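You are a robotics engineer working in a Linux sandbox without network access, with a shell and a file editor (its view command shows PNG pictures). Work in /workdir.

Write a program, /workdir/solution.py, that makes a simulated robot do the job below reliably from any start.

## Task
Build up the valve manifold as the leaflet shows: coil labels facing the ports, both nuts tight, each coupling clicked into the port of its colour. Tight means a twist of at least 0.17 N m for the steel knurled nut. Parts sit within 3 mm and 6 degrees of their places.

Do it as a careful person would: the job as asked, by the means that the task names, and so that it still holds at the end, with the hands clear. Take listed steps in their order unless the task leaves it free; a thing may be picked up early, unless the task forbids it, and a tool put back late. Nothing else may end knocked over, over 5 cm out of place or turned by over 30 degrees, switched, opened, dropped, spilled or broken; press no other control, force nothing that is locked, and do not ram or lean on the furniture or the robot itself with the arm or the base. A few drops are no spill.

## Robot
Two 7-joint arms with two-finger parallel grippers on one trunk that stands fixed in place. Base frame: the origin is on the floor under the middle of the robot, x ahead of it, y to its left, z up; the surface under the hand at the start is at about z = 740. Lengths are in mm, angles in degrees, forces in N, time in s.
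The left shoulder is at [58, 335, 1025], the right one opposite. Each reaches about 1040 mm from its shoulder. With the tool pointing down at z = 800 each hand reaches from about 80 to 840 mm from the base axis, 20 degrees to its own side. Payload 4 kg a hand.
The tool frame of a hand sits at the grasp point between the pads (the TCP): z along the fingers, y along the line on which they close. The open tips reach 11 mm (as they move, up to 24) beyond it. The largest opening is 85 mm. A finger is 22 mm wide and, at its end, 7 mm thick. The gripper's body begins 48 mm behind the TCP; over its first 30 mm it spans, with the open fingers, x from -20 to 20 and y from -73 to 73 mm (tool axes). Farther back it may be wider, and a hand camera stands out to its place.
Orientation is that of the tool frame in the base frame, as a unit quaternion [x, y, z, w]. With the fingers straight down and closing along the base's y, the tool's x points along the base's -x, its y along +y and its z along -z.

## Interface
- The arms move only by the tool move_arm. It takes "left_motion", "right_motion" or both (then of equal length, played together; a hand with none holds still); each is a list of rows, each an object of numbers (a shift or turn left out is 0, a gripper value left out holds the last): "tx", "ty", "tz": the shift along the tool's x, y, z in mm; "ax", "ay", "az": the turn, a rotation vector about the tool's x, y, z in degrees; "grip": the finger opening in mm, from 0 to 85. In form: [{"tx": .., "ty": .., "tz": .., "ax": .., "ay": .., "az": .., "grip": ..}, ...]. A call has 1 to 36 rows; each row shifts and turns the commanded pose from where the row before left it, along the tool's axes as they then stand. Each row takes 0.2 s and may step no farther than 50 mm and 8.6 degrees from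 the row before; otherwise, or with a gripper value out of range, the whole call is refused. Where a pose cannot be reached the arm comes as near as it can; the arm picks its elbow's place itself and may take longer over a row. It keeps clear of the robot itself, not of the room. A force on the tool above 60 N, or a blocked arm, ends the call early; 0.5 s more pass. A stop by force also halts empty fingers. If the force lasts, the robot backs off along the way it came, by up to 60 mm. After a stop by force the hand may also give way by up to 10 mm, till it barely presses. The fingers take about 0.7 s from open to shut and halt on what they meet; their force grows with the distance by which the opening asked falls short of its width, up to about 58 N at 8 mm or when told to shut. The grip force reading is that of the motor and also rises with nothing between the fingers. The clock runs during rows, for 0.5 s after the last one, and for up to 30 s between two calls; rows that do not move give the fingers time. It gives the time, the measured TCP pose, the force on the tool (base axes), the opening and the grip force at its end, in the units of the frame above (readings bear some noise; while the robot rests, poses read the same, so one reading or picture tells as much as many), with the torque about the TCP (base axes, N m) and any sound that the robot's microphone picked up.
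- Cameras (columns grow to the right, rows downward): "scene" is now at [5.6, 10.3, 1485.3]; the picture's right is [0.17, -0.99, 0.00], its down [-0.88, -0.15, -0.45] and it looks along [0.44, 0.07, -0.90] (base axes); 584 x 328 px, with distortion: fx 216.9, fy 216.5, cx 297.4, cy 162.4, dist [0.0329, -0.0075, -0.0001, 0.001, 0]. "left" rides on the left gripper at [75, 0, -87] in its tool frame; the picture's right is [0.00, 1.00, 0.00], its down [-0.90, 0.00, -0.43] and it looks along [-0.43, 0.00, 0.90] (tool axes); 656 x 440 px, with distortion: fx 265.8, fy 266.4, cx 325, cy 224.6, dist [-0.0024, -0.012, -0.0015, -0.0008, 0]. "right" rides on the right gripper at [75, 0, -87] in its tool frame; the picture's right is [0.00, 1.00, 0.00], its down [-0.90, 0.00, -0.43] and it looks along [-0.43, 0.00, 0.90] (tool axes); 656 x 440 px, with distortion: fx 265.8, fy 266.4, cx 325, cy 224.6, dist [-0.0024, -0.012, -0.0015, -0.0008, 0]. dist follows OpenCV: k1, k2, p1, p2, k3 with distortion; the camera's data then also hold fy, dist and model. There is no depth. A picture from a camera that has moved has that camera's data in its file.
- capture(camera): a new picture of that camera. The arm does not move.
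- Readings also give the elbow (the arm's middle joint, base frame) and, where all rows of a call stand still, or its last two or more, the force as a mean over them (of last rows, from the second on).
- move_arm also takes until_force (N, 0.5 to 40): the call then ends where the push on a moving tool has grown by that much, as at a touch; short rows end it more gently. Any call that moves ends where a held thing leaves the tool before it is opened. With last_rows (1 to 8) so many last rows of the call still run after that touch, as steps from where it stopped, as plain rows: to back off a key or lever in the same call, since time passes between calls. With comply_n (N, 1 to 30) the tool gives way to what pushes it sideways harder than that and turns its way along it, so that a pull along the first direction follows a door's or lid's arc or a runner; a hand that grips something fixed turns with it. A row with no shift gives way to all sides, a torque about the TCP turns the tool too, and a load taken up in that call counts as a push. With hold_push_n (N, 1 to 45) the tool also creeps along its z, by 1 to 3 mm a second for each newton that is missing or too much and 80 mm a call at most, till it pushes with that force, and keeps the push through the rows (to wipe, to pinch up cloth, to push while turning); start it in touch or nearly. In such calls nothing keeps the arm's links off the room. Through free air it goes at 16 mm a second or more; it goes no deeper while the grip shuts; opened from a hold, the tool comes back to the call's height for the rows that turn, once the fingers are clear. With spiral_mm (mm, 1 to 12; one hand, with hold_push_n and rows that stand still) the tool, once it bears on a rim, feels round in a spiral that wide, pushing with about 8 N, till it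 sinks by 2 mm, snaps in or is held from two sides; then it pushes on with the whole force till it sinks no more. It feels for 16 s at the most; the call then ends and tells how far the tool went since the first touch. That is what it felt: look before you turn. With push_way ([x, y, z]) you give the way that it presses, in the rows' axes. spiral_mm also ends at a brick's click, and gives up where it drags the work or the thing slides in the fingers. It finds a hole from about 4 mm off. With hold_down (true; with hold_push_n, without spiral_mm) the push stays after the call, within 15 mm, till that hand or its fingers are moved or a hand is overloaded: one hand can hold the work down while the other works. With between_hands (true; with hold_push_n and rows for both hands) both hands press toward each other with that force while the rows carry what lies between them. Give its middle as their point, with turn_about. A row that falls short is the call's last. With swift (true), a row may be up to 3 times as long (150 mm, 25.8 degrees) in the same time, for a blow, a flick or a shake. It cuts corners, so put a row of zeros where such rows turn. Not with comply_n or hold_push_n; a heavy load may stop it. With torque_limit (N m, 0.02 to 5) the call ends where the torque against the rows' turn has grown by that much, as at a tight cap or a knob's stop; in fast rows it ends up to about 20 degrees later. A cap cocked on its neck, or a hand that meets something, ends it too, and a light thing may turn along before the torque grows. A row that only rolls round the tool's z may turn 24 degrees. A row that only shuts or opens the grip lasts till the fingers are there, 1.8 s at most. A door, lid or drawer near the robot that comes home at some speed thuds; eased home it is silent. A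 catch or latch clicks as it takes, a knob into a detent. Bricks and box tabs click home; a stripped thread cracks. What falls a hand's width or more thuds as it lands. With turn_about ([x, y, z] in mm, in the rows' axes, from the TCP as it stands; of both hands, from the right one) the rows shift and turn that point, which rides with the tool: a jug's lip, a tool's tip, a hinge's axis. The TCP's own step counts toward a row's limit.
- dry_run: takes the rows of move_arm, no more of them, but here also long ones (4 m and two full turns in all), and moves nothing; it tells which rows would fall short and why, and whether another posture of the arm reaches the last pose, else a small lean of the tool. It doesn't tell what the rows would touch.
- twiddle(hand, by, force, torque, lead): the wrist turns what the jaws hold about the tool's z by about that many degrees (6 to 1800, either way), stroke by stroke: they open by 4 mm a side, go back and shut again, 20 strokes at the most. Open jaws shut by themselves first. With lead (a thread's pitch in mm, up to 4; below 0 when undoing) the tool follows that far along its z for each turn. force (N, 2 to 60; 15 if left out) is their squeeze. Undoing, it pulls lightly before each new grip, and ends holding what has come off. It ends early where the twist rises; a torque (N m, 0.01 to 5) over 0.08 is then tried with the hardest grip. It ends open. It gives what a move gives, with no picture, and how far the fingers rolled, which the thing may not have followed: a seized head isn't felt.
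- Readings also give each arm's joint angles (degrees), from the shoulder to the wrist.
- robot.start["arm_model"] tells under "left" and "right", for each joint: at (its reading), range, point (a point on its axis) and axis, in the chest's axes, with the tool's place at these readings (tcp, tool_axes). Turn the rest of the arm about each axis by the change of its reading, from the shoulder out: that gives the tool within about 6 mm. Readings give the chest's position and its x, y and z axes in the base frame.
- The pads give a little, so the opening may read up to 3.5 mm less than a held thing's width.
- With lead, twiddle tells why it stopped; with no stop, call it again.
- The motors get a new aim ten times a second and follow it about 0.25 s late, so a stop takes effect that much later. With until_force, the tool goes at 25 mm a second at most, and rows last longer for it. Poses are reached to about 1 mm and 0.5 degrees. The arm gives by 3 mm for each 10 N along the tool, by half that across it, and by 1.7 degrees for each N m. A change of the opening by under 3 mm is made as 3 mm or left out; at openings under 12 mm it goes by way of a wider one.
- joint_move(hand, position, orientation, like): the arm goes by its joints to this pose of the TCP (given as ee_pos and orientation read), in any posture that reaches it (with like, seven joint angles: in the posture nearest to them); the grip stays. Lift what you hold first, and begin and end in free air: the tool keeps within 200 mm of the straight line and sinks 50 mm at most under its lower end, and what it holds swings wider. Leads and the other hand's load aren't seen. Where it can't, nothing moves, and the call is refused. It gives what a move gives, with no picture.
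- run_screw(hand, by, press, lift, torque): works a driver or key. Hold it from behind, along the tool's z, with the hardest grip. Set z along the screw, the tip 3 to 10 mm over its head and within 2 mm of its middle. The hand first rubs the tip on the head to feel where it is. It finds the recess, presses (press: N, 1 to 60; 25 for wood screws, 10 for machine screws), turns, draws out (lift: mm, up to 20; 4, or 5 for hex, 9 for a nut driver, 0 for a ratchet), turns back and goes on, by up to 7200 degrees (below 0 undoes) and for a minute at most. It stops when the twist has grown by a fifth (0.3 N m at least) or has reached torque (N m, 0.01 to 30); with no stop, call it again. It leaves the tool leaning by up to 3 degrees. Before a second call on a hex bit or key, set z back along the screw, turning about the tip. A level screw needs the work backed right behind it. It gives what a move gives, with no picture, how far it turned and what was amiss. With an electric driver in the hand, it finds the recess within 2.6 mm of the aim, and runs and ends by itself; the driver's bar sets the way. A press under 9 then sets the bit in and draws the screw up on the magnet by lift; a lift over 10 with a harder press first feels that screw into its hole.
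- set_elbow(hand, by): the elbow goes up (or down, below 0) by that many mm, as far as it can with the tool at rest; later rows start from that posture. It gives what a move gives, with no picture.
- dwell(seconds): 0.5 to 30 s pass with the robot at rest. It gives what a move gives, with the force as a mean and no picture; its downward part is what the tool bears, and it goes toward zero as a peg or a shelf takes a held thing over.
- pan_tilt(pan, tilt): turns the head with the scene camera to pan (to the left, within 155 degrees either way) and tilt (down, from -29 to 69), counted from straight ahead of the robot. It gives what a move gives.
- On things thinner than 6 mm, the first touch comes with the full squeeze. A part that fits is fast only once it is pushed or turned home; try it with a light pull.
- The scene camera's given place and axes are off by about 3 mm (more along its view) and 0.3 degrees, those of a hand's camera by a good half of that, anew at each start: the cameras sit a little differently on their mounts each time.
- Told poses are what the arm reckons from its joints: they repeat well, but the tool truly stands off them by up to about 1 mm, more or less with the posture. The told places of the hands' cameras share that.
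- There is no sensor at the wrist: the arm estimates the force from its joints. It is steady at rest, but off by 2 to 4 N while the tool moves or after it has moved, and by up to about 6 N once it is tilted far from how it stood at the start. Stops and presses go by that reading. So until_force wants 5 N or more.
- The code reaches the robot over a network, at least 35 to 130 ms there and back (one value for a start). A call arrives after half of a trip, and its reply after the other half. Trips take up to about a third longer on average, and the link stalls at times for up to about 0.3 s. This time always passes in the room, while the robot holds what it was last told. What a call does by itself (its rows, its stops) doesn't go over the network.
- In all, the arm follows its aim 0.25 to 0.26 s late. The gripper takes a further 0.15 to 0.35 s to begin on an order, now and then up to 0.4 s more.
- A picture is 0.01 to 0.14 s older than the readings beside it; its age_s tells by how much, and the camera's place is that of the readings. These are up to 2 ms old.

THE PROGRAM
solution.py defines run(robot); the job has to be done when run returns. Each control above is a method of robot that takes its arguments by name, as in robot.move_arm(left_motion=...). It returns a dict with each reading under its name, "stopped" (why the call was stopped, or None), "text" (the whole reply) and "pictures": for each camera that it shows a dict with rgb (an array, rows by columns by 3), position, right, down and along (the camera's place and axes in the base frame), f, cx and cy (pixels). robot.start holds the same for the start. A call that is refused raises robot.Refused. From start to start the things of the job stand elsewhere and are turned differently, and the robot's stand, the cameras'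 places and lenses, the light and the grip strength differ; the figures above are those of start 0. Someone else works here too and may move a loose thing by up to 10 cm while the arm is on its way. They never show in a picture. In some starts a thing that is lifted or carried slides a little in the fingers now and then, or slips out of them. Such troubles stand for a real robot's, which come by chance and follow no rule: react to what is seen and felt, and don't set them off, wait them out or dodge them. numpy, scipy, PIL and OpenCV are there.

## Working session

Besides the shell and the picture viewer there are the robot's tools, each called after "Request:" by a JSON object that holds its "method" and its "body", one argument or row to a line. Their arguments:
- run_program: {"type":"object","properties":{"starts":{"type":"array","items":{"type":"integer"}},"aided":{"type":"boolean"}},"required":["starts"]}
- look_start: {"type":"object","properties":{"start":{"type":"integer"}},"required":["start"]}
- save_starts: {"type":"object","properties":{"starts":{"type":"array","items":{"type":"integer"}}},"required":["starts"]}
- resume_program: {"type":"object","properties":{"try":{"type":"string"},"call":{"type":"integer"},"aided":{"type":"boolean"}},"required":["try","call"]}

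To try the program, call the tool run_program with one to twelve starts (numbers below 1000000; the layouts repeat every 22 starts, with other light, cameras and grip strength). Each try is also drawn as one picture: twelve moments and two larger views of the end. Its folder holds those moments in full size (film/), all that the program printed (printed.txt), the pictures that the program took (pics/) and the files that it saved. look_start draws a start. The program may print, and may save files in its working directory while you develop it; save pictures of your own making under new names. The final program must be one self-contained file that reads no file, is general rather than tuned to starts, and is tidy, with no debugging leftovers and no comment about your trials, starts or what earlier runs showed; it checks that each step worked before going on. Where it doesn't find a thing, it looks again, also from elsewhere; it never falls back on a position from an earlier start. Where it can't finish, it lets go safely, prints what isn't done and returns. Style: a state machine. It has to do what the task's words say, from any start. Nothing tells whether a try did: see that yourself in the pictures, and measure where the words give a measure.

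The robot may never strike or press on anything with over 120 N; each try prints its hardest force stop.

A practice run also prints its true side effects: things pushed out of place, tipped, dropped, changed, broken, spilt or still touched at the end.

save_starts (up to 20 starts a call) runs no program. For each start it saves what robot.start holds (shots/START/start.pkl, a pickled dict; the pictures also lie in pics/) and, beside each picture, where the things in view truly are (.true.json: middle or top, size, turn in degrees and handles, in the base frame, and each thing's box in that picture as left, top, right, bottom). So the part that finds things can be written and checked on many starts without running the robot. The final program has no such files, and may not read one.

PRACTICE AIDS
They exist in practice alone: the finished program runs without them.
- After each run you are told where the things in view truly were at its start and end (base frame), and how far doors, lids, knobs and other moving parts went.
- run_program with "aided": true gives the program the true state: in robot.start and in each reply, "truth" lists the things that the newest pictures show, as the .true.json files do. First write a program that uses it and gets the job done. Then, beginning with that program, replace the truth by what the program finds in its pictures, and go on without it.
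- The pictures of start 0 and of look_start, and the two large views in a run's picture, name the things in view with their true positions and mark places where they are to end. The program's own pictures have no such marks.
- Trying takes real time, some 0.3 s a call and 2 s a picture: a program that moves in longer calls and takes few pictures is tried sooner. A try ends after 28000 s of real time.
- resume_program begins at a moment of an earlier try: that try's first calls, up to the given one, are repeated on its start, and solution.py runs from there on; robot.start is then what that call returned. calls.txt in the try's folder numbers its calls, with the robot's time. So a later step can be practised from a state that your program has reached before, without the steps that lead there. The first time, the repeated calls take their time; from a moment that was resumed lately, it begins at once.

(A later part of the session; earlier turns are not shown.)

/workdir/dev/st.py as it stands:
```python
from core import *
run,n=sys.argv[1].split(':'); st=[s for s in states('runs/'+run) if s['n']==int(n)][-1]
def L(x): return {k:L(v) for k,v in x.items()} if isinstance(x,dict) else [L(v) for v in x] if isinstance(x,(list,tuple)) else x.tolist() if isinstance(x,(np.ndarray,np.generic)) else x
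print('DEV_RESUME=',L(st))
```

```bash
cd /workdir && ls && ls runs 2>/dev/null | tail; wc -l src/*.py
```

```text
dev
pics
runs
shots
solution.py
src
src_bak_016
src_bak_017
start0
view
019_start103
019_start104
019_start105
019_start107
020_start111
020_start112
020_start114
020_start116
020_start118
020_start122
   14 src/00_head.py
  210 src/10_geometry.py
   55 src/20_gripper.py
  142 src/30_parts.py
  239 src/40_vision.py
  240 src/45_bench.py
  254 src/50_arm.py
  145 src/55_travel.py
  257 src/60_plan.py
  427 src/70_job.py
 1983 total
```

```bash
cd /workdir && cat src/70_job.py
```

```text
# ---------------------------------------------------------------- the job

SURVEY_XS, SURVEY_YS = (380, 510, 640), (-570, -400, -230, -60, 110, 280)
OVERTRAVEL = 8.0                    # a part is sent this far past its place, so that it is sure to land
TAPS = sorted(grid(np.arange(-3, 4) * 1.8, (-1.5, 0, 1.5), [0]), key=lambda tap: norm(tap * (1, 1.9, 0)))[:17]
ENOUGH_EVIDENCE = 0.2
NUT_TORQUE = 0.3                    # N m; tight is 0.17
CLICK_FORCE = 45.0                  # N, the most that a push fit needs
MOST_HITCHES, MOST_MOVES = 10, 25   # in one task


def ring(radius, count):
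    return radius * np.array([apply(turn(k * 360 / count * Z), X) for k in range(count)])


def square(point, half):
    return point[:2] - half, point[:2] + half


@dataclass(eq=False)
class Slot:
    """A part's place on the manifold."""
    kind: Kind
    seat: np.ndarray
    stand_off: float = 0.0          # how far above the seat the part is set on, to be screwed or pushed home
    proud: float = 0.0              # how far above the seat it stands now
    thing: Thing = None

    @property
    def place(self):
        return shift(z=self.proud if self.thing else self.stand_off) @ self.seat


@dataclass(eq=False)
class Task:
    verb: str
    slot: Slot
    first_state: object
    hitches: int = 0
    moves: int = 0
    done: bool = False


class Job:
    """The state machine: each state is a method that returns the next state."""

    def __init__(self, robot):
        link = Link(robot)
        self.arms = [Arm(link, "left"), Arm(link, "right")]
        self.bench = Bench()
        self.pilot = Pilot(self.arms, self.bench)
        self.planner = Planner(self.arms, self.bench)
        self.tasks = [Task("find the manifold", None, self.survey)]
        self.slots = []
        self.gone = []              # things that are no longer where they were
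        self.transfer = None
        self.reach = None           # where a hand last went down among the parts
        self.load = None            # the part in the hand, in the tool's frame

    @property
    def task(self):
        return next((task for task in self.tasks if not task.done), None)

    @property
    def slot(self):
        return self.task.slot

    def run(self):
        state = self.resume
        while state:
            try:
                state = state()
            except Hitch as hitch:
                print(f"Hitch: {hitch}")
                self.task.hitches += 1
                state = self.recover if self.task.hitches < 1.5 * MOST_HITCHES else self.finish

    def resume(self):
        if not self.task or self.task.hitches > MOST_HITCHES or self.task.moves > MOST_MOVES:
            return self.finish
        return self.search if self.gone else self.task.first_state

    def next_task(self):
        self.task.done, self.planner.failures, self.bench.clutter = True, [], []
        return self.resume

    # -- finding things

    def survey(self):
        bench, views = self.bench, []
        for offset in ((0, 0, 0), (-60, -80, 0)):
            views += self.pilot.look_over(grid(SURVEY_XS, SURVEY_YS, [bench.height]) + offset)
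            for arm in self.arms:
                arm.camera.pose = MOUNT
                calibrate(arm.camera, [view for view in views if view.camera is arm.camera][:6], arm.opening)
            bench.find_manifold(views)
            if bench.manifold:
                break
        else:
            raise Hitch("the manifold is not to be seen")
        bench.find_leaflet(views)
        self.pilot.mark_lanes()
        views += self.pilot.look_over(grid([bench.area[1][0] - 110], SURVEY_YS, [bench.height]))
        self.sift(views, bench.area, tidy=True)
        self.list_tasks()
        return self.next_task

    def list_tasks(self):
        """The leaflet's steps, in its order."""
        block = self.bench.manifold[0].pose
        stack = [Slot(kind, block @ shift(0, y, z) @ turn(-90 * Z))
                 for kind, z in ((PLUNGER, -14), (TUBE, -5), (COIL, 0)) for y in STATIONS]
        stack.append(Slot(BAR, block @ shift(z=36) @ turn(90 * Z)))
        first, second = (Slot(NUT, block @ shift(0, y, 48), stand_off=6.2) for y in STUDS)
        couplings = [Slot(kind, block @ shift(PORT_X, self.bench.ports[kind.colour], -11.5), stand_off=8) for kind in COUPLINGS]
        self.slots = [*stack, first, second, *couplings]
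        self.tasks += [Task("fit", slot, self.choose) for slot in stack]
        self.tasks += [Task("fit", first, self.choose), Task("run down", first, self.run_down), Task("fit", second, self.choose)]
        self.tasks += [Task("tighten", slot, self.tighten) for slot in (second, first, second)]
        for slot in couplings:
            self.tasks += [Task("fit", slot, self.choose), Task("click in", slot, self.press)]
        self.tasks.append(Task("check the assembly", None, self.inspect))

    def sift(self, views, area, tidy=False):
        """Seeks the missing things in the views, and looks closer at those in doubt."""
        for thing in self.bench.seek(views, area, GOOD_MATCH, tidy):
            if thing.kind in self.bench.missing() and self.bench.has_room_for(thing):
                self.bench.seek(self.pilot.look_round(thing, 190), square(thing.middle, 130), FAIR_MATCH, tidy)

    def lose(self, thing):
        """Notes that a thing is no longer where it was."""
        self.bench.things = [other for other in self.bench.things if other is not thing]
        self.gone.append(thing)

    def search(self):
        """Looks for what is missing: round where it was last, then all over the bench. It may have knocked other things."""
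        bench = self.bench
        if self.gone:
            last = np.r_[self.gone.pop().middle[:2], bench.height]
            points, area, then = last + ring(80, 5), square(last, 200), self.search
        else:
            (near, right), (far, left) = area = bench.area
            points = grid(np.linspace(near + 90, far - 90, 5), np.linspace(right + 70, left - 70, 7), [bench.height])
            points, then = points + ring(40, 5)[self.task.hitches % 5], self.resume
        if bench.missing():
            views = self.pilot.look_over(points, 235)
            bench.review(views, area, FAIR_MATCH)
            self.sift(views, area)
        return then

    # -- moving a part

    def choose(self):
        kind = self.slot.kind
        self.transfer = self.planner.next_transfer(kind, self.slot.place)
        if not self.transfer:
            self.bench.clutter = [thing for thing in self.bench.loose() if thing.kind is kind]
            for thing in self.bench.clutter:
                self.lose(thing)
            raise Hitch(f"no {kind.name} is found within reach")
        self.task.moves += 1
        return self.approach if self.transfer.thing.sure else self.identify

    def identify(self):
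        """Finds out from close by which end of a part is which."""
        thing = self.transfer.thing
        for distance in (150, 165, 180):
            self.bench.orient(thing, self.pilot.look_round(thing, distance))
            self.expect(thing)
            if thing.evidence > ENOUGH_EVIDENCE:
                break
        thing.sure = True
        return self.choose

    @property
    def least_match(self):
        """Under this a thing counts as gone; it sinks with each hitch, in case the thing only shows badly."""
        return POOR_MATCH * 0.85 ** self.task.hitches

    def expect(self, thing):
        if thing.match < self.least_match * thing.kind.plainness:
            self.lose(thing)
            raise Hitch(f"the {thing.kind.name} is not where it was")

    def look_about(self):
        """Takes a picture, and checks that the things near the hand are where they were."""
        view = self.reach.arm.look(self.load)
        self.gone += self.bench.review([view], square(self.reach.tool[:3, 3], 125), self.least_match)
        return view

    def hover(self, reach):
        self.pilot.travel(reach.arm, reach.tool, HOVER, self.load, None if self.load else reach.opening)
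        self.reach = reach
        return self.look_about()

    def approach(self):
        thing, pick = self.transfer.thing, self.transfer.pick
        arm, hold = pick.arm, inverse(thing.pose) @ pick.tool
        views = [self.hover(pick)]
        if self.gone:
            raise Hitch(f"the {self.gone[0].kind.name} is not where it was")
        for height in (25, 0):
            self.bench.pinpoint(thing, views)
            self.expect(thing)
            if self.planner.room(shift(z=2) @ thing.pose @ hold, pick.opening, self.bench.obstacles(but=thing)).min() < -1:
                raise Hitch(f"there is no room for the fingers at the {thing.kind.name}")
            if arm.lower(shift(z=height) @ thing.pose @ hold, step=5) > 2.5:
                raise Hitch(f"the fingers met something over the {thing.kind.name}")
            views.append(arm.look())
        self.bench.pinpoint(thing, views)
        if thing.kind.plainness == 1:
            self.expect(thing)
        pick.tool = thing.pose @ hold
        return self.grasp

    def grasp(self):
        thing, pick = self.transfer.thing, self.transfer.pick
        self.bench.things.remove(thing)
        self.load = Body(thing.shape, inverse(pick.grasp.hold))
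        pick.arm.grip(0)
        if not self.holds_part():
            self.bench.clutter += [copy(thing)] * (pick.arm.opening < 3)
            raise Hitch(f"the fingers missed the {thing.kind.name}")
        miss = inverse(pick.arm.pose) @ pick.tool           # the pads take up what there is of it across them
        self.load.pose = twist((miss[0, 3], 0, miss[2, 3], 0, rotvec(miss)[1], 0)) @ self.load.pose
        pick.arm.lift(HOVER)
        return self.carry

    def holds_part(self):
        pick = self.transfer.pick
        return abs(pick.arm.opening - pick.grasp.width) < (14 if pick.grasp.skewed else 2.5)

    def carry(self):
        put, kind = self.transfer.put, self.transfer.thing.kind
        view = self.hover(put)
        if not self.holds_part():
            raise Hitch(f"the {kind.name} has slipped out")
        if not self.transfer.home:
            return self.put_down
        if kind.lead_in < 10 and has_slid(view):            # so short a way in can't be felt without knowing the grasp
            raise Hitch(f"the {kind.name} has slid in the fingers")
        put.tool = self.bench.as_seen(put.tool @ inverse(put.grasp.hold), view) @ put.grasp.hold
        return self.insert

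    def descend(self, height):
        """Brings the part in the hand to just over that height above its goal; returns the tool's pose at the goal."""
        put = self.transfer.put
        goal = put.tool @ inverse(self.load.pose @ put.grasp.hold)
        for spare in (10, 5):
            put.arm.move(shift(z=height + spare) @ goal, step=12)
        return goal

    def put_down(self):
        thing, put = self.transfer.thing, self.transfer.put
        put.arm.lower(shift(z=-OVERTRAVEL) @ self.descend(0), step=2)
        self.let_go(put.tool @ inverse(put.grasp.hold))
        thing.sure = thing.evidence > ENOUGH_EVIDENCE
        self.look_about()
        return self.resume

    def insert(self):
        """Lowers the part into its place; where it lands on a rim, it is tried again a little to one side."""
        thing, arm, slot = self.transfer.thing, self.transfer.put.arm, self.slot
        goal = self.descend(thing.kind.lead_in)
        for tap in apply(turn((heading(goal[:3, 1]) - 90) * Z), TAPS):
            short = arm.lower(shift(*tap - OVERTRAVEL * Z) @ goal, step=2) - OVERTRAVEL
            if short < 2 - OVERTRAVEL and slot.stand_off:
                thing.sure, thing.evidence = False, -ENOUGH_EVIDENCE
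                raise Hitch(f"the {thing.kind.name} goes in too far, as if it were upside down")
            if short < thing.kind.drop_in:
                slot.thing, slot.proud, thing.fitted = thing, slot.stand_off, True
                self.let_go(slot.place)
                return self.verify
            arm.lift(arm.pose[2, 3] - arm.aim[2, 3] + 5)
        raise Hitch(f"the {thing.kind.name} does not go into its place")

    def let_go(self, pose):
        """Eases the push, opens the fingers and rises, leaving the part at that pose."""
        thing, put = self.transfer.thing, self.transfer.put
        put.arm.follow([shift(z=put.arm.pose[2, 3] - put.arm.aim[2, 3]) @ put.arm.aim])
        put.arm.grip(put.opening)
        thing.pose, self.load = pose, None
        self.bench.things.append(thing)
        put.arm.lift(HOVER)

    def sits(self, slot, views, rises=(0,)):
        """Whether the views show the slot's part in its place; and the part as they show it."""
        place = self.bench.as_seen(slot.place, views[0]) if views else slot.place
        part = self.bench.on_axis(slot.thing, place, views, rises)
        off = inverse(place) @ part.pose
        part.pose = slot.place @ off
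        return part.match > FAIR_MATCH and off[2, 3] < 2.8 + slot.proud / 5 and abs(rotvec(off)[2]) < 4.5, part

    def verify(self):
        return self.next_task if self.sits(self.slot, [self.reach.arm.look()])[0] else self.examine

    def examine(self):
        """Looks from all sides at a part that may not be in its place. If it isn't, the work on it is done again."""
        slot, thing = self.slot, self.slot.thing
        sits, part = self.sits(slot, self.pilot.look_round(thing), np.arange(0, 22, 3) - slot.proud)
        if sits:
            return self.next_task
        if part.match > FAIR_MATCH and self.task.first_state != self.choose:
            slot.proud, thing.pose = max(0, part.pose[2, 3] - slot.seat[2, 3]), part.pose
            raise Hitch(f"the {thing.kind.name} stands {slot.proud:.1f} mm over its seat")
        slot.thing, thing.fitted, thing.pose = None, False, part.pose
        for task in self.tasks:
            task.done &= task.slot is not slot
        if part.match <= FAIR_MATCH:
            self.lose(thing)
        raise Hitch(f"the {thing.kind.name} does not sit in its place")

    # -- fastening

    def come_down_on(self, grasp):
        """Brings the open fingers down round the part in the slot, leaning if it does; returns the arm."""
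        slot = self.slot
        reach = cheapest(self.planner.reaches([grasp], slot.kind, slot.place, self.bench.obstacles(but=slot.thing)))
        if not reach:
            raise Hitch(f"the {slot.kind.name} can't be reached from above")
        view, hold = self.hover(reach), inverse(slot.place) @ reach.tool
        place = self.bench.as_seen(slot.place, view)
        lean = rotvec(inverse(place) @ self.bench.on_axis(slot.thing, place, [view]).pose)
        reach.tool, goal = place @ hold, place @ turn(lean * (norm(lean) > 4)) @ hold
        reach.arm.move(shift(z=22) @ goal, step=12)
        if reach.arm.lower(goal, step=4) > 4:
            raise Hitch(f"the fingers met something over the {slot.kind.name}")
        return reach.arm

    def turn_nut(self, arm, way):
        """Turns the nut down by about that many mm; tells whether it got tight."""
        for _ in range(6):
            rolled, tight = arm.twiddle(min(900, way / THREAD_PITCH * 360), NUT_TORQUE)
            way -= rolled / 360 * THREAD_PITCH
            self.slot.proud = 0 if tight else max(0, self.slot.proud - rolled / 360 * THREAD_PITCH)
            if tight or way < 0.2:
                break
        self.slot.thing.pose = self.slot.place
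        arm.lift(HOVER)
        return tight

    def run_down(self):
        """Leaves the nut a little short of the bar, which would tip if one nut were tight before the other is on."""
        self.turn_nut(self.come_down_on(NUT_GRASP), max(0.1, self.slot.proud - 0.7))
        return self.verify

    def tighten(self):
        if not self.turn_nut(self.come_down_on(NUT_GRASP), self.slot.proud + 3):
            raise Hitch("the nut does not get tight")
        return self.verify

    def press(self):
        """The finger tips, shut on the barb, stand the coupling upright and push on its shoulder till it clicks."""
        arm = self.come_down_on(BARB_GRASP)
        arm.grip(0)
        on_barb, clicked = abs(arm.opening - BARB_GRASP.width) < 3, False
        if on_barb:
            arm.move(self.reach.tool, step=4)
            clicked = arm.push(CLICK_FORCE + 6)
        arm.grip(self.reach.opening)
        arm.lift(HOVER)
        if on_barb and not clicked and self.task.hitches < 3:
            raise Hitch(f"the {self.slot.kind.name} did not click")
        self.slot.proud, self.slot.thing.pose = 0, self.slot.seat
        return self.verify if clicked else self.examine

    # -- ending

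    def inspect(self):
        views = self.pilot.look_over([apply(self.bench.manifold[0].pose, (PORT_X, y, 20)) for y in (110, 35, -35, -110)], 200)
        for slot in self.slots:
            if slot.kind not in (PLUNGER, TUBE) and not self.sits(slot, views)[0]:
                print(f"A {slot.kind.name} does not seem to sit in its place.")
        return self.next_task

    def back_off(self):
        """Raises any hand that is down among the parts."""
        for arm in self.arms:
            if not self.pilot.is_clear(arm, [arm.pose], self.load, margin=15):
                arm.lift(HOVER)

    def recover(self):
        """Gets the hands free and clear. A part still held is put down; one that fell is looked for."""
        transfer = self.transfer
        if transfer:
            self.planner.failures.append((transfer.pick.arm, transfer.pick.grasp))
        if self.load and self.holds_part():
            self.back_off()
            aside = self.planner.set_aside(transfer.thing, [transfer.pick]) if transfer.home or transfer.put is transfer.pick else None
            self.transfer = aside or Transfer(0, transfer.thing, transfer.pick, transfer.pick, False)
            return self.carry
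        if self.load:
            thing, arm = transfer.thing, transfer.pick.arm
            thing.pose, self.load = arm.pose @ self.load.pose, None
            arm.grip(min(transfer.pick.opening, transfer.put.opening))
            if transfer.home and norm((thing.pose - self.slot.place)[:2, 3]) < 12:
                self.slot.thing, self.slot.proud, thing.fitted = thing, self.slot.stand_off, True
                thing.pose = self.slot.place
                self.bench.things.append(thing)
                self.back_off()
                return self.examine
            self.lose(thing)
        elif self.reach and self.reach.arm.opening < self.reach.opening - 5:
            self.reach.arm.grip(self.reach.opening)
        self.back_off()
        return self.search if self.slots and self.task.hitches <= MOST_HITCHES else self.resume

    def finish(self):
        """Lets go of what is still held, takes the hands away and tells how far the job got."""
        with suppress(Hitch):
            if self.load:
                arm = self.transfer.pick.arm
                arm.lower(shift(z=self.bench.height - arm.aim[2, 3]) @ arm.aim, step=4)
                self.let_go(arm.pose @ self.load.pose)
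        for arm in self.arms:
            with suppress(Hitch):
                self.back_off()
                self.pilot.park(arm)
        for task in self.tasks:
            if not task.done:
                print(f"Not done: {task.verb} {task.slot.kind.name if task.slot else ''}")
        if not self.task:
            print("The manifold is built up.")


def run(robot):
    Job(robot).run()
```

```bash
cd /workdir && cat dev/hs.sh dev/after.sh dev/mk.sh; bash dev/hs.sh 020 | cut -c1-220
```

```text
# hitch summary of runs
for d in /workdir/runs/$1*; do echo "## ${d##*/}"; grep -E "^Hitch|leant|Traceback|Error|heard: [^s]" $d/log.txt | sed -E 's/^ +(#[0-9]+).*rt=[0-9.]*/\1/; s/ hardest.*//; s/stopped in row [0-9]* \([a-z ]*\): //; s/; the commanded.*//' | cut -c1-130 | uniq -c | head -${2:-8}; done
# usage: after.sh run pattern n [nth]: the summary lines after the nth match
awk -v p="$2" -v k=${4:-1} '$0~p{c++} c>=k' /workdir/runs/$1/log.txt | grep -E "^Hitch|^ (seek|plan|orient|SITS|pinp)|heard|review gone: [a-z]" | sed -E 's/^ +(#[0-9]+).*rt=[0-9.]*/\1/; s/\| ok.*//; s/([0-9][0-9])\.[0-9]/\1/g; s/ coupling//g; s/\| last [^:]*:[0-9.]*/|/' | cut -c1-150 | head -$3
# usage: mk.sh [stop kind] [skip nuts] [drop chance] [run:call to resume from]
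cd /workdir; (cat src/*.py dev/logger.py; echo "DEV_STOP='$1'; DEV_SKIP_NUTS=${2:-0}; DEV_DROP=${3:-0}"; if [ -n "$4" ]; then python3 dev/st.py $4; else echo DEV_RESUME=None; fi; cat dev/x4.py) > solution.py; python3 -c "import solution"
## 020_start111
      1 Hitch: DEV DROP plunger[629.0,94.6,846.3]
      1 Hitch: DEV DROP coil[727.5,-135.6,854.5]
      1 #310 heard: thud
      1 Hitch: DEV DROP coil[675.8,-258.4,860.3]
      1 Hitch: the coil is not where it was
      1 Hitch: the fingers missed the green coupling
      1 Hitch: no green coupling is found within reach
      1 Hitch: the fingers missed the green coupling
## 020_start112
      1 Hitch: DEV DROP plunger[598.3,-146.1,873.6]
      1 Hitch: DEV DROP plunger[559.1,112.0,844.8]
      1 Hitch: DEV DROP core tube[698.1,-142.3,858.3]
      1 Hitch: DEV DROP green coupling[506.9,-10.2,824.4]
## 020_start114
      1 Hitch: the left hand was stopped: the held thing left the tool
      1 Hitch: the right hand was stopped: the held thing left the tool
      1 Hitch: DEV DROP core tube[616.0,30.1,857.8]
      1 Hitch: the right hand was stopped: the held thing left the tool
      1 Hitch: DEV DROP coil[748.6,-421.3,839.8]
     10 Hitch: no coil is found within reach
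## 020_start116
      1 #65 heard: thud
      1 Hitch: DEV DROP plunger[642.8,55.2,883.8]
      1 Hitch: DEV DROP plunger[490.4,98.5,825.5]
      1 Hitch: DEV DROP core tube[520.8,-44.4,864.4]
      6 Hitch: the fingers missed the core tube
      1 Hitch: DEV DROP clamp bar[530.7,-91.7,863.9]
      1 Hitch: DEV DROP clamp bar[494.0,-73.2,829.1]
      1 Hitch: DEV DROP nut[452.7,-166.1,851.9]
## 020_start118
      1 Hitch: DEV DROP plunger[433.3,35.0,839.9]
      1 Hitch: DEV DROP plunger[713.9,22.6,847.9]
      1 #197 heard: thud
      1 Hitch: DEV DROP plunger[574.4,78.8,888.4]
      1 Hitch: DEV DROP plunger[525.1,68.0,824.4]
      1 Hitch: the plunger does not go into its place
      2 Hitch: the fingers missed the plunger
      1 Hitch: no plunger is found within reach
## 020_start122
      1 Hitch: DEV DROP plunger[671.1,-167.2,892.7]
      1 Hitch: DEV DROP coil[643.1,-167.5,894.1]
      1 #604 heard: thud
      1 Hitch: DEV DROP blue coupling[766.1,-43.9,927.3]
      1 Hitch: DEV DROP blue coupling[466.2,41.9,835.5]
```

```bash
cd /workdir && cat src/45_bench.py
```

```text
# ---------------------------------------------------------------- what is on the bench

CELL = 3.0                          # of the grids on which things are sought
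PROBE_HEIGHT = 6.0                  # each part is solid at this height, however it lies
WORK_AREA = (290, -680), (900, 400)
POOR_MATCH, FAIR_MATCH, GOOD_MATCH = 0.3, 0.42, 0.52        # shares of a thing's contour that lie on edges


def calibrate(camera, views, opening):
    """Sets the camera's place on its hand from where it sees the pads."""
    pads, views = Body(pad_shape(opening), np.eye(4)), [copy(view) for view in views]
    for view in views:
        view.tool, view.hand = np.eye(4), []
    shifts = grid(*[np.arange(-9, 9.1, 1.5)] * 3)
    camera.pose = shift(*-shifts[support(pads, views, (), shifts, slack=1).argmax()]) @ camera.pose
    adjust([Play([camera], camera.pose, (3, 3, 3, 0, 0, 0.05))], list(product(views, [pads])), (), (3, 2, 2))
    return support(pads, views, ())[0]


def patches(cells, mask):
    """The cells of each connected patch of the mask."""
    count, labels = cv2.connectedComponents(np.uint8(mask))
    cells, labels = cells[mask], labels[mask]
    return [cells[labels == label] for label in range(1, count)]


def footprint(body):
    """A filter that averages over the cells well inside a body that rests at the origin."""
    span = np.arange(-(body.shape.reach // CELL), body.shape.reach // CELL + 1) * CELL
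    inside = body.distance(grid(span, span, [PROBE_HEIGHT + 0.5])) < -0.9
    return inside.reshape(len(span), -1) / inside.sum()


def marking(thing, views, others):
    """The credit for a thing's marks, where the views show them."""
    return sum(0.2 * colour_shares(apply(thing.pose, points), views, others)[colour].mean() for colour, points in thing.kind.marks)


class Bench:
    """What is known of the bench, the manifold and the parts."""

    def __init__(self):
        self.height, self.wall = 740.0, 490.0
        self.manifold, self.ports = [], {}
        self.leaflet = []
        self.area = WORK_AREA
        self.things = []
        self.clutter = []           # what looked like a part, but may be something else

    def obstacles(self, but=None):
        return [body for body in self.manifold + self.leaflet + self.things + self.clutter if body is not but]

    def loose(self):
        return [thing for thing in self.things if not thing.fitted and thing.kind is not HOLDER]

    def missing(self):
        return [kind for kind in KINDS for _ in range(kind.count - sum(thing.kind is kind for thing in self.things))]

    def has_room_for(self, thing):
        """Whether a thing can be there. It may lean on the manifold's foot, and a plunger may stand in the holder."""
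        if any(leaflet.distance(thing.middle[None]) < 13 for leaflet in self.leaflet):
            return False
        in_pocket = thing.kind is PLUNGER and abs(thing.lowest - self.height - HOLDER_POCKETS[0, 2]) < 1
        rises = {BLOCK: 8, HOLDER.shape: 13 * in_pocket}
        return not any(Body(thing.shape, shift(z=rises.get(body.shape, 0)) @ thing.pose).overlaps(body) for body in self.obstacles())

    def colour_maps(self, views, area, height, shelves=()):
        """A grid at that height over the bench and the shelves, and for each colour the share of views that show it there."""
        xs, ys = (np.arange(low, high, CELL) for low, high in zip(*area))
        cells = grid(xs, ys, [self.height + height])
        for shelf in shelves:
            top = shelf.middle[2] + shelf.shape.extent[2]
            cells[shelf.distance(cells * (1, 1, 0) + (top - 1) * Z) < 0, 2] = top + height
        shares = colour_shares(cells, views, self.obstacles())
        return cells.reshape(len(xs), -1, 3), {colour: share.reshape(len(xs), -1) for colour, share in shares.items()}

    def find_manifold(self, views):
        """Looks for the three coloured rings in a row."""
        cells, shares = self.colour_maps(views, WORK_AREA, BLOCK_HEIGHT)
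        spots = [[(patch.mean(0), colour) for patch in patches(cells, cv2.blur(shares[colour], (7, 7)) > 0.3)]
                 for colour in PORT_COLOURS]
        found = []
        for trio in product(*spots):
            for row in permutations(trio):
                (left, middle, right), colours = zip(*row)
                if abs(norm(left - right) - 2 * STATIONS[0]) < 12 and norm(left + right - 2 * middle) < 16:
                    block = Body(BLOCK, shift(*middle) @ turn((heading(left - right) - 90) * Z) @ shift(-PORT_X))
                    near = best_views(views, middle, (), 8)
                    adjust([Play([block], block.pose, (4, 4, 4, 0, 0, 3))], list(product(near, [block])), (), (5, 3, 2))
                    found.append((support(block, near, ())[0], block, colours))
        score, block, colours = max(found, key=lambda entry: entry[0], default=(0, None, None))
        if score > 0.55:
            self.manifold = [block] + [Body(STUD, block.pose @ shift(y=y)) for y in STUDS]
            self.ports = dict(zip(colours, STATIONS))
            self.height, self.wall = block.pose[2, 3] - BLOCK_HEIGHT, block.pose[1, 3] + 700
            self.area = block.pose[:2, 3] + (-380, -520), block.pose[:2, 3] + (260, 540)

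    def find_leaflet(self, views):
        """It stands behind the manifold."""
        middle = self.manifold[0].pose @ shift(215, 0, -BLOCK_HEIGHT)
        near = sorted(views, key=lambda view: norm((view.eye - middle[:3, 3]) * (1, 0.5, 1)))[:10]
        shifts, found = grid(np.arange(-100, 101, 3), np.arange(-160, 161, 5), [0]), []
        for spin in np.arange(-21, 21.1, 1.5):
            leaflet = Body(LEAFLET, middle @ turn(spin * Z))
            scores = support(leaflet, near, (), shifts, slack=3)
            found.append((scores.max(), Body(LEAFLET, shift(*shifts[scores.argmax()]) @ leaflet.pose)))
        score, leaflet = max(found, key=lambda entry: entry[0])
        self.leaflet = [leaflet] * bool(score > FAIR_MATCH)

    def guesses(self, kind, rest, views, cells, share):
        """Likely poses of things that rest in this way, the best first: the colour is right and the outline meets edges."""
        period, spots = kind.period(rest), []
        tiles = cells[..., 0] // 36 * 1000 + cells[..., 1] // 36
        for spin in np.linspace(0, period, max(1, period // (3 if kind.shape.reach > 60 else 15)), endpoint=False):
            stance = turn(spin * Z) @ rest
            covered = cv2.filter2D(share, -1, footprint(Thing(kind, stance))) > (0.7 if kind.colour == "steel" else 0.45)
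            spots += [(stance, cells[covered & (tiles == tile)] - PROBE_HEIGHT * Z) for tile in np.unique(tiles[covered])]
        if kind is PLUNGER and rest is kind.rests[0]:
            spots += [(rest, pocket[None]) for holder in self.things if holder.kind is HOLDER
                      for pocket in apply(holder.pose, HOLDER_POCKETS)]
        near = lru_cache(None)(lambda *place: best_views(views, np.array(place), (), 4))
        found = []
        for stance, places in spots:
            middle = np.round(places.mean(0) / 12) * 12
            scores = support(Thing(kind, shift(*middle) @ stance), near(*middle), (), places - middle, slack=2.5)
            found.append((scores.max(), Thing(kind, shift(*places[scores.argmax()]) @ stance)))
        return [thing for score, thing in sorted(found, key=lambda entry: -entry[0]) if score > 0.3]

    def settle(self, thing, views):
        """Fits the place and heading of a thing at rest to the views, and notes how well it matches them.

        The arms' reckonings differ a little, so it is fitted for each camera by itself, that of the first view last."""
        others, matches = self.obstacles(but=thing), []
        for camera in reversed(dict.fromkeys(view.camera for view in views)):
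            own = [view for view in views if view.camera is camera]
            adjust([thing.play(3, 0, 8)], list(product(own, [thing])), others, (4, 3, 2))
            matches += [support(thing, own, others)[0]] * len(own)
        thing.match = np.mean(matches or 0) + marking(thing, views, others)

    def candidates(self, kind, views, cells, share, tidy):
        """Things of a kind that the views seem to show, the best match first."""
        wanted, found, good = self.missing().count(kind), [], 0
        for rest in kind.rests:
            good *= tidy
            guesses = self.guesses(kind, rest, views, cells, share) if good < wanted else []
            for _ in range(wanted + 3):
                if not guesses or good >= wanted:
                    break
                rivals = [thing for thing in guesses if norm(thing.middle - guesses[0].middle) < 20][:8]
                for thing in rivals:
                    self.settle(thing, best_views(views, thing.middle, ()))
                best = max(rivals, key=lambda thing: thing.match)
                if self.has_room_for(best):
                    found.append(best)
                    good += best.match > GOOD_MATCH
                guesses = [thing for thing in guesses[1:] if not thing.overlaps(best)]
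        return sorted(found, key=lambda thing: -thing.match)

    def seek(self, views, area, least_match, tidy):
        """Adds the missing things that the views show, and returns those that are worth a closer look.

        On a tidy bench nothing lies on the block or the holder, and the usual way to rest is trusted if it matches."""
        shelves = [] if tidy else self.manifold[:1] + [thing for thing in self.things if thing.kind is HOLDER]
        cells, shares = self.colour_maps(views, area, PROBE_HEIGHT, shelves)
        doubts = []
        for kind in dict.fromkeys(self.missing()):
            if kind.colour == "steel":
                cells, shares = self.colour_maps(views, area, PROBE_HEIGHT, shelves)
            for thing in self.candidates(kind, views, cells, shares[kind.colour], tidy):
                if kind is COIL and not tidy:
                    thing.sure, thing.evidence = False, 0.0
                if kind in self.missing() and self.has_room_for(thing):
                    (self.things if thing.match > least_match else doubts).append(thing)
        return sorted((thing for thing in doubts if thing.match > POOR_MATCH), key=lambda thing: -thing.match)

    def review(self, views, area, least_match):
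        """Fits the loose things in the area afresh, and strikes off and returns those that are no longer there."""
        gone, shifts = [], grid(np.arange(-4, 4.1), np.arange(-4, 4.1), [0])
        for thing in self.things:
            if thing.fitted or norm(np.clip(thing.middle[:2], *area) - thing.middle[:2]) > thing.shape.reach:
                continue
            others = self.obstacles(but=thing)
            near = [view for view in best_views(views, thing.middle, (), 4) if view.shows(thing, others)]
            if near:
                before = support(thing, near, others)[0], thing.pose
                scores = support(thing, near, others, shifts, slack=1) - 0.02 * norm(shifts, axis=1)
                thing.pose = shift(*shifts[scores.argmax()]) @ thing.pose
                self.settle(thing, near)
                if thing.match < before[0] - 0.05:
                    thing.match, thing.pose = before
                if thing.match < least_match * thing.kind.plainness:
                    gone.append(thing)
        self.things = [thing for thing in self.things if thing not in gone]
        return gone

    def pinpoint(self, thing, views):
        """Fits a thing to close views of one camera, and notes how well it matches the last of them."""
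        others = self.obstacles(but=thing)
        adjust([thing.play(1.5, 0.5, 3)], list(product(views, [thing])), others, (3, 2, 2))
        thing.match = support(thing, views[-1:], others)[0]

    def orient(self, thing, views):
        """Weighs which way round the views show a thing, and turns it to the likelier way."""
        others, rivals, merits = self.obstacles(but=thing), (thing, thing.end_for_end()), []
        for rival in rivals:
            adjust([rival.play(3, 0.5, 8)], list(product(views, [rival])), others, (4, 3, 2))
            rival.match = support(rival, views, others)[0]
            merits.append(0.0)
            for view in views:
                fit = copy(rival)
                if abs(fit.pose[2, 2]) < 0.9:
                    adjust([fit.play(1.5, 0.5, 3)], [(view, fit)], others, (2, 2))
                if fit.kind is COIL:
                    merits[-1] += 0.2 * lettering(fit, view, others)
                else:
                    merits[-1] += sharpness(fit, [view], others) + marking(fit, [view], others)
        evidence = thing.evidence + merits[0] - merits[1]
        best = rivals[int(evidence < 0)]
        thing.pose, thing.match, thing.evidence = best.pose, best.match, abs(evidence)

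    def on_axis(self, thing, place, views, rises=(0,)):
        """The fitted thing as the views show it, sought at these heights over its place, however it may lean or be turned."""
        others, kind = self.obstacles(but=thing), thing.kind
        misfits = grid([0], [0], rises, *[range(-most, most + 1, 4) for most in kind.looseness])
        scores = [support(Thing(kind, place @ twist(misfit)), views, others, slack=1)[0] for misfit in misfits]
        part = Thing(kind, place @ twist(misfits[np.argmax(scores - 0.004 * norm(misfits, axis=1))]))
        spread = 0.5, 0.5, 2, *np.where(kind.looseness, 3, 0.7)
        adjust([Play([part], part.pose, spread)], list(product(views, [part])), others, (4, 3, 2))
        part.match = support(part, views, others)[0]
        return part

    def as_seen(self, pose, view):
        """A pose on the manifold, corrected by where this view shows the manifold."""
        bodies = [copy(body) for body in self.manifold]
        adjust([Play(bodies, shift(*pose[:3, 3]), (1.5, 1.5, 1, 0.1, 0.1, 0.2))], list(product([view], bodies)),
               bodies + self.things, (4, 3, 2))
        change = bodies[0].pose @ inverse(self.manifold[0].pose)
        return shift(*apply(change, pose[:3, 3])) @ turn(heading(change[:3, 0]) * Z) @ shift(*-pose[:3, 3]) @ pose
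```

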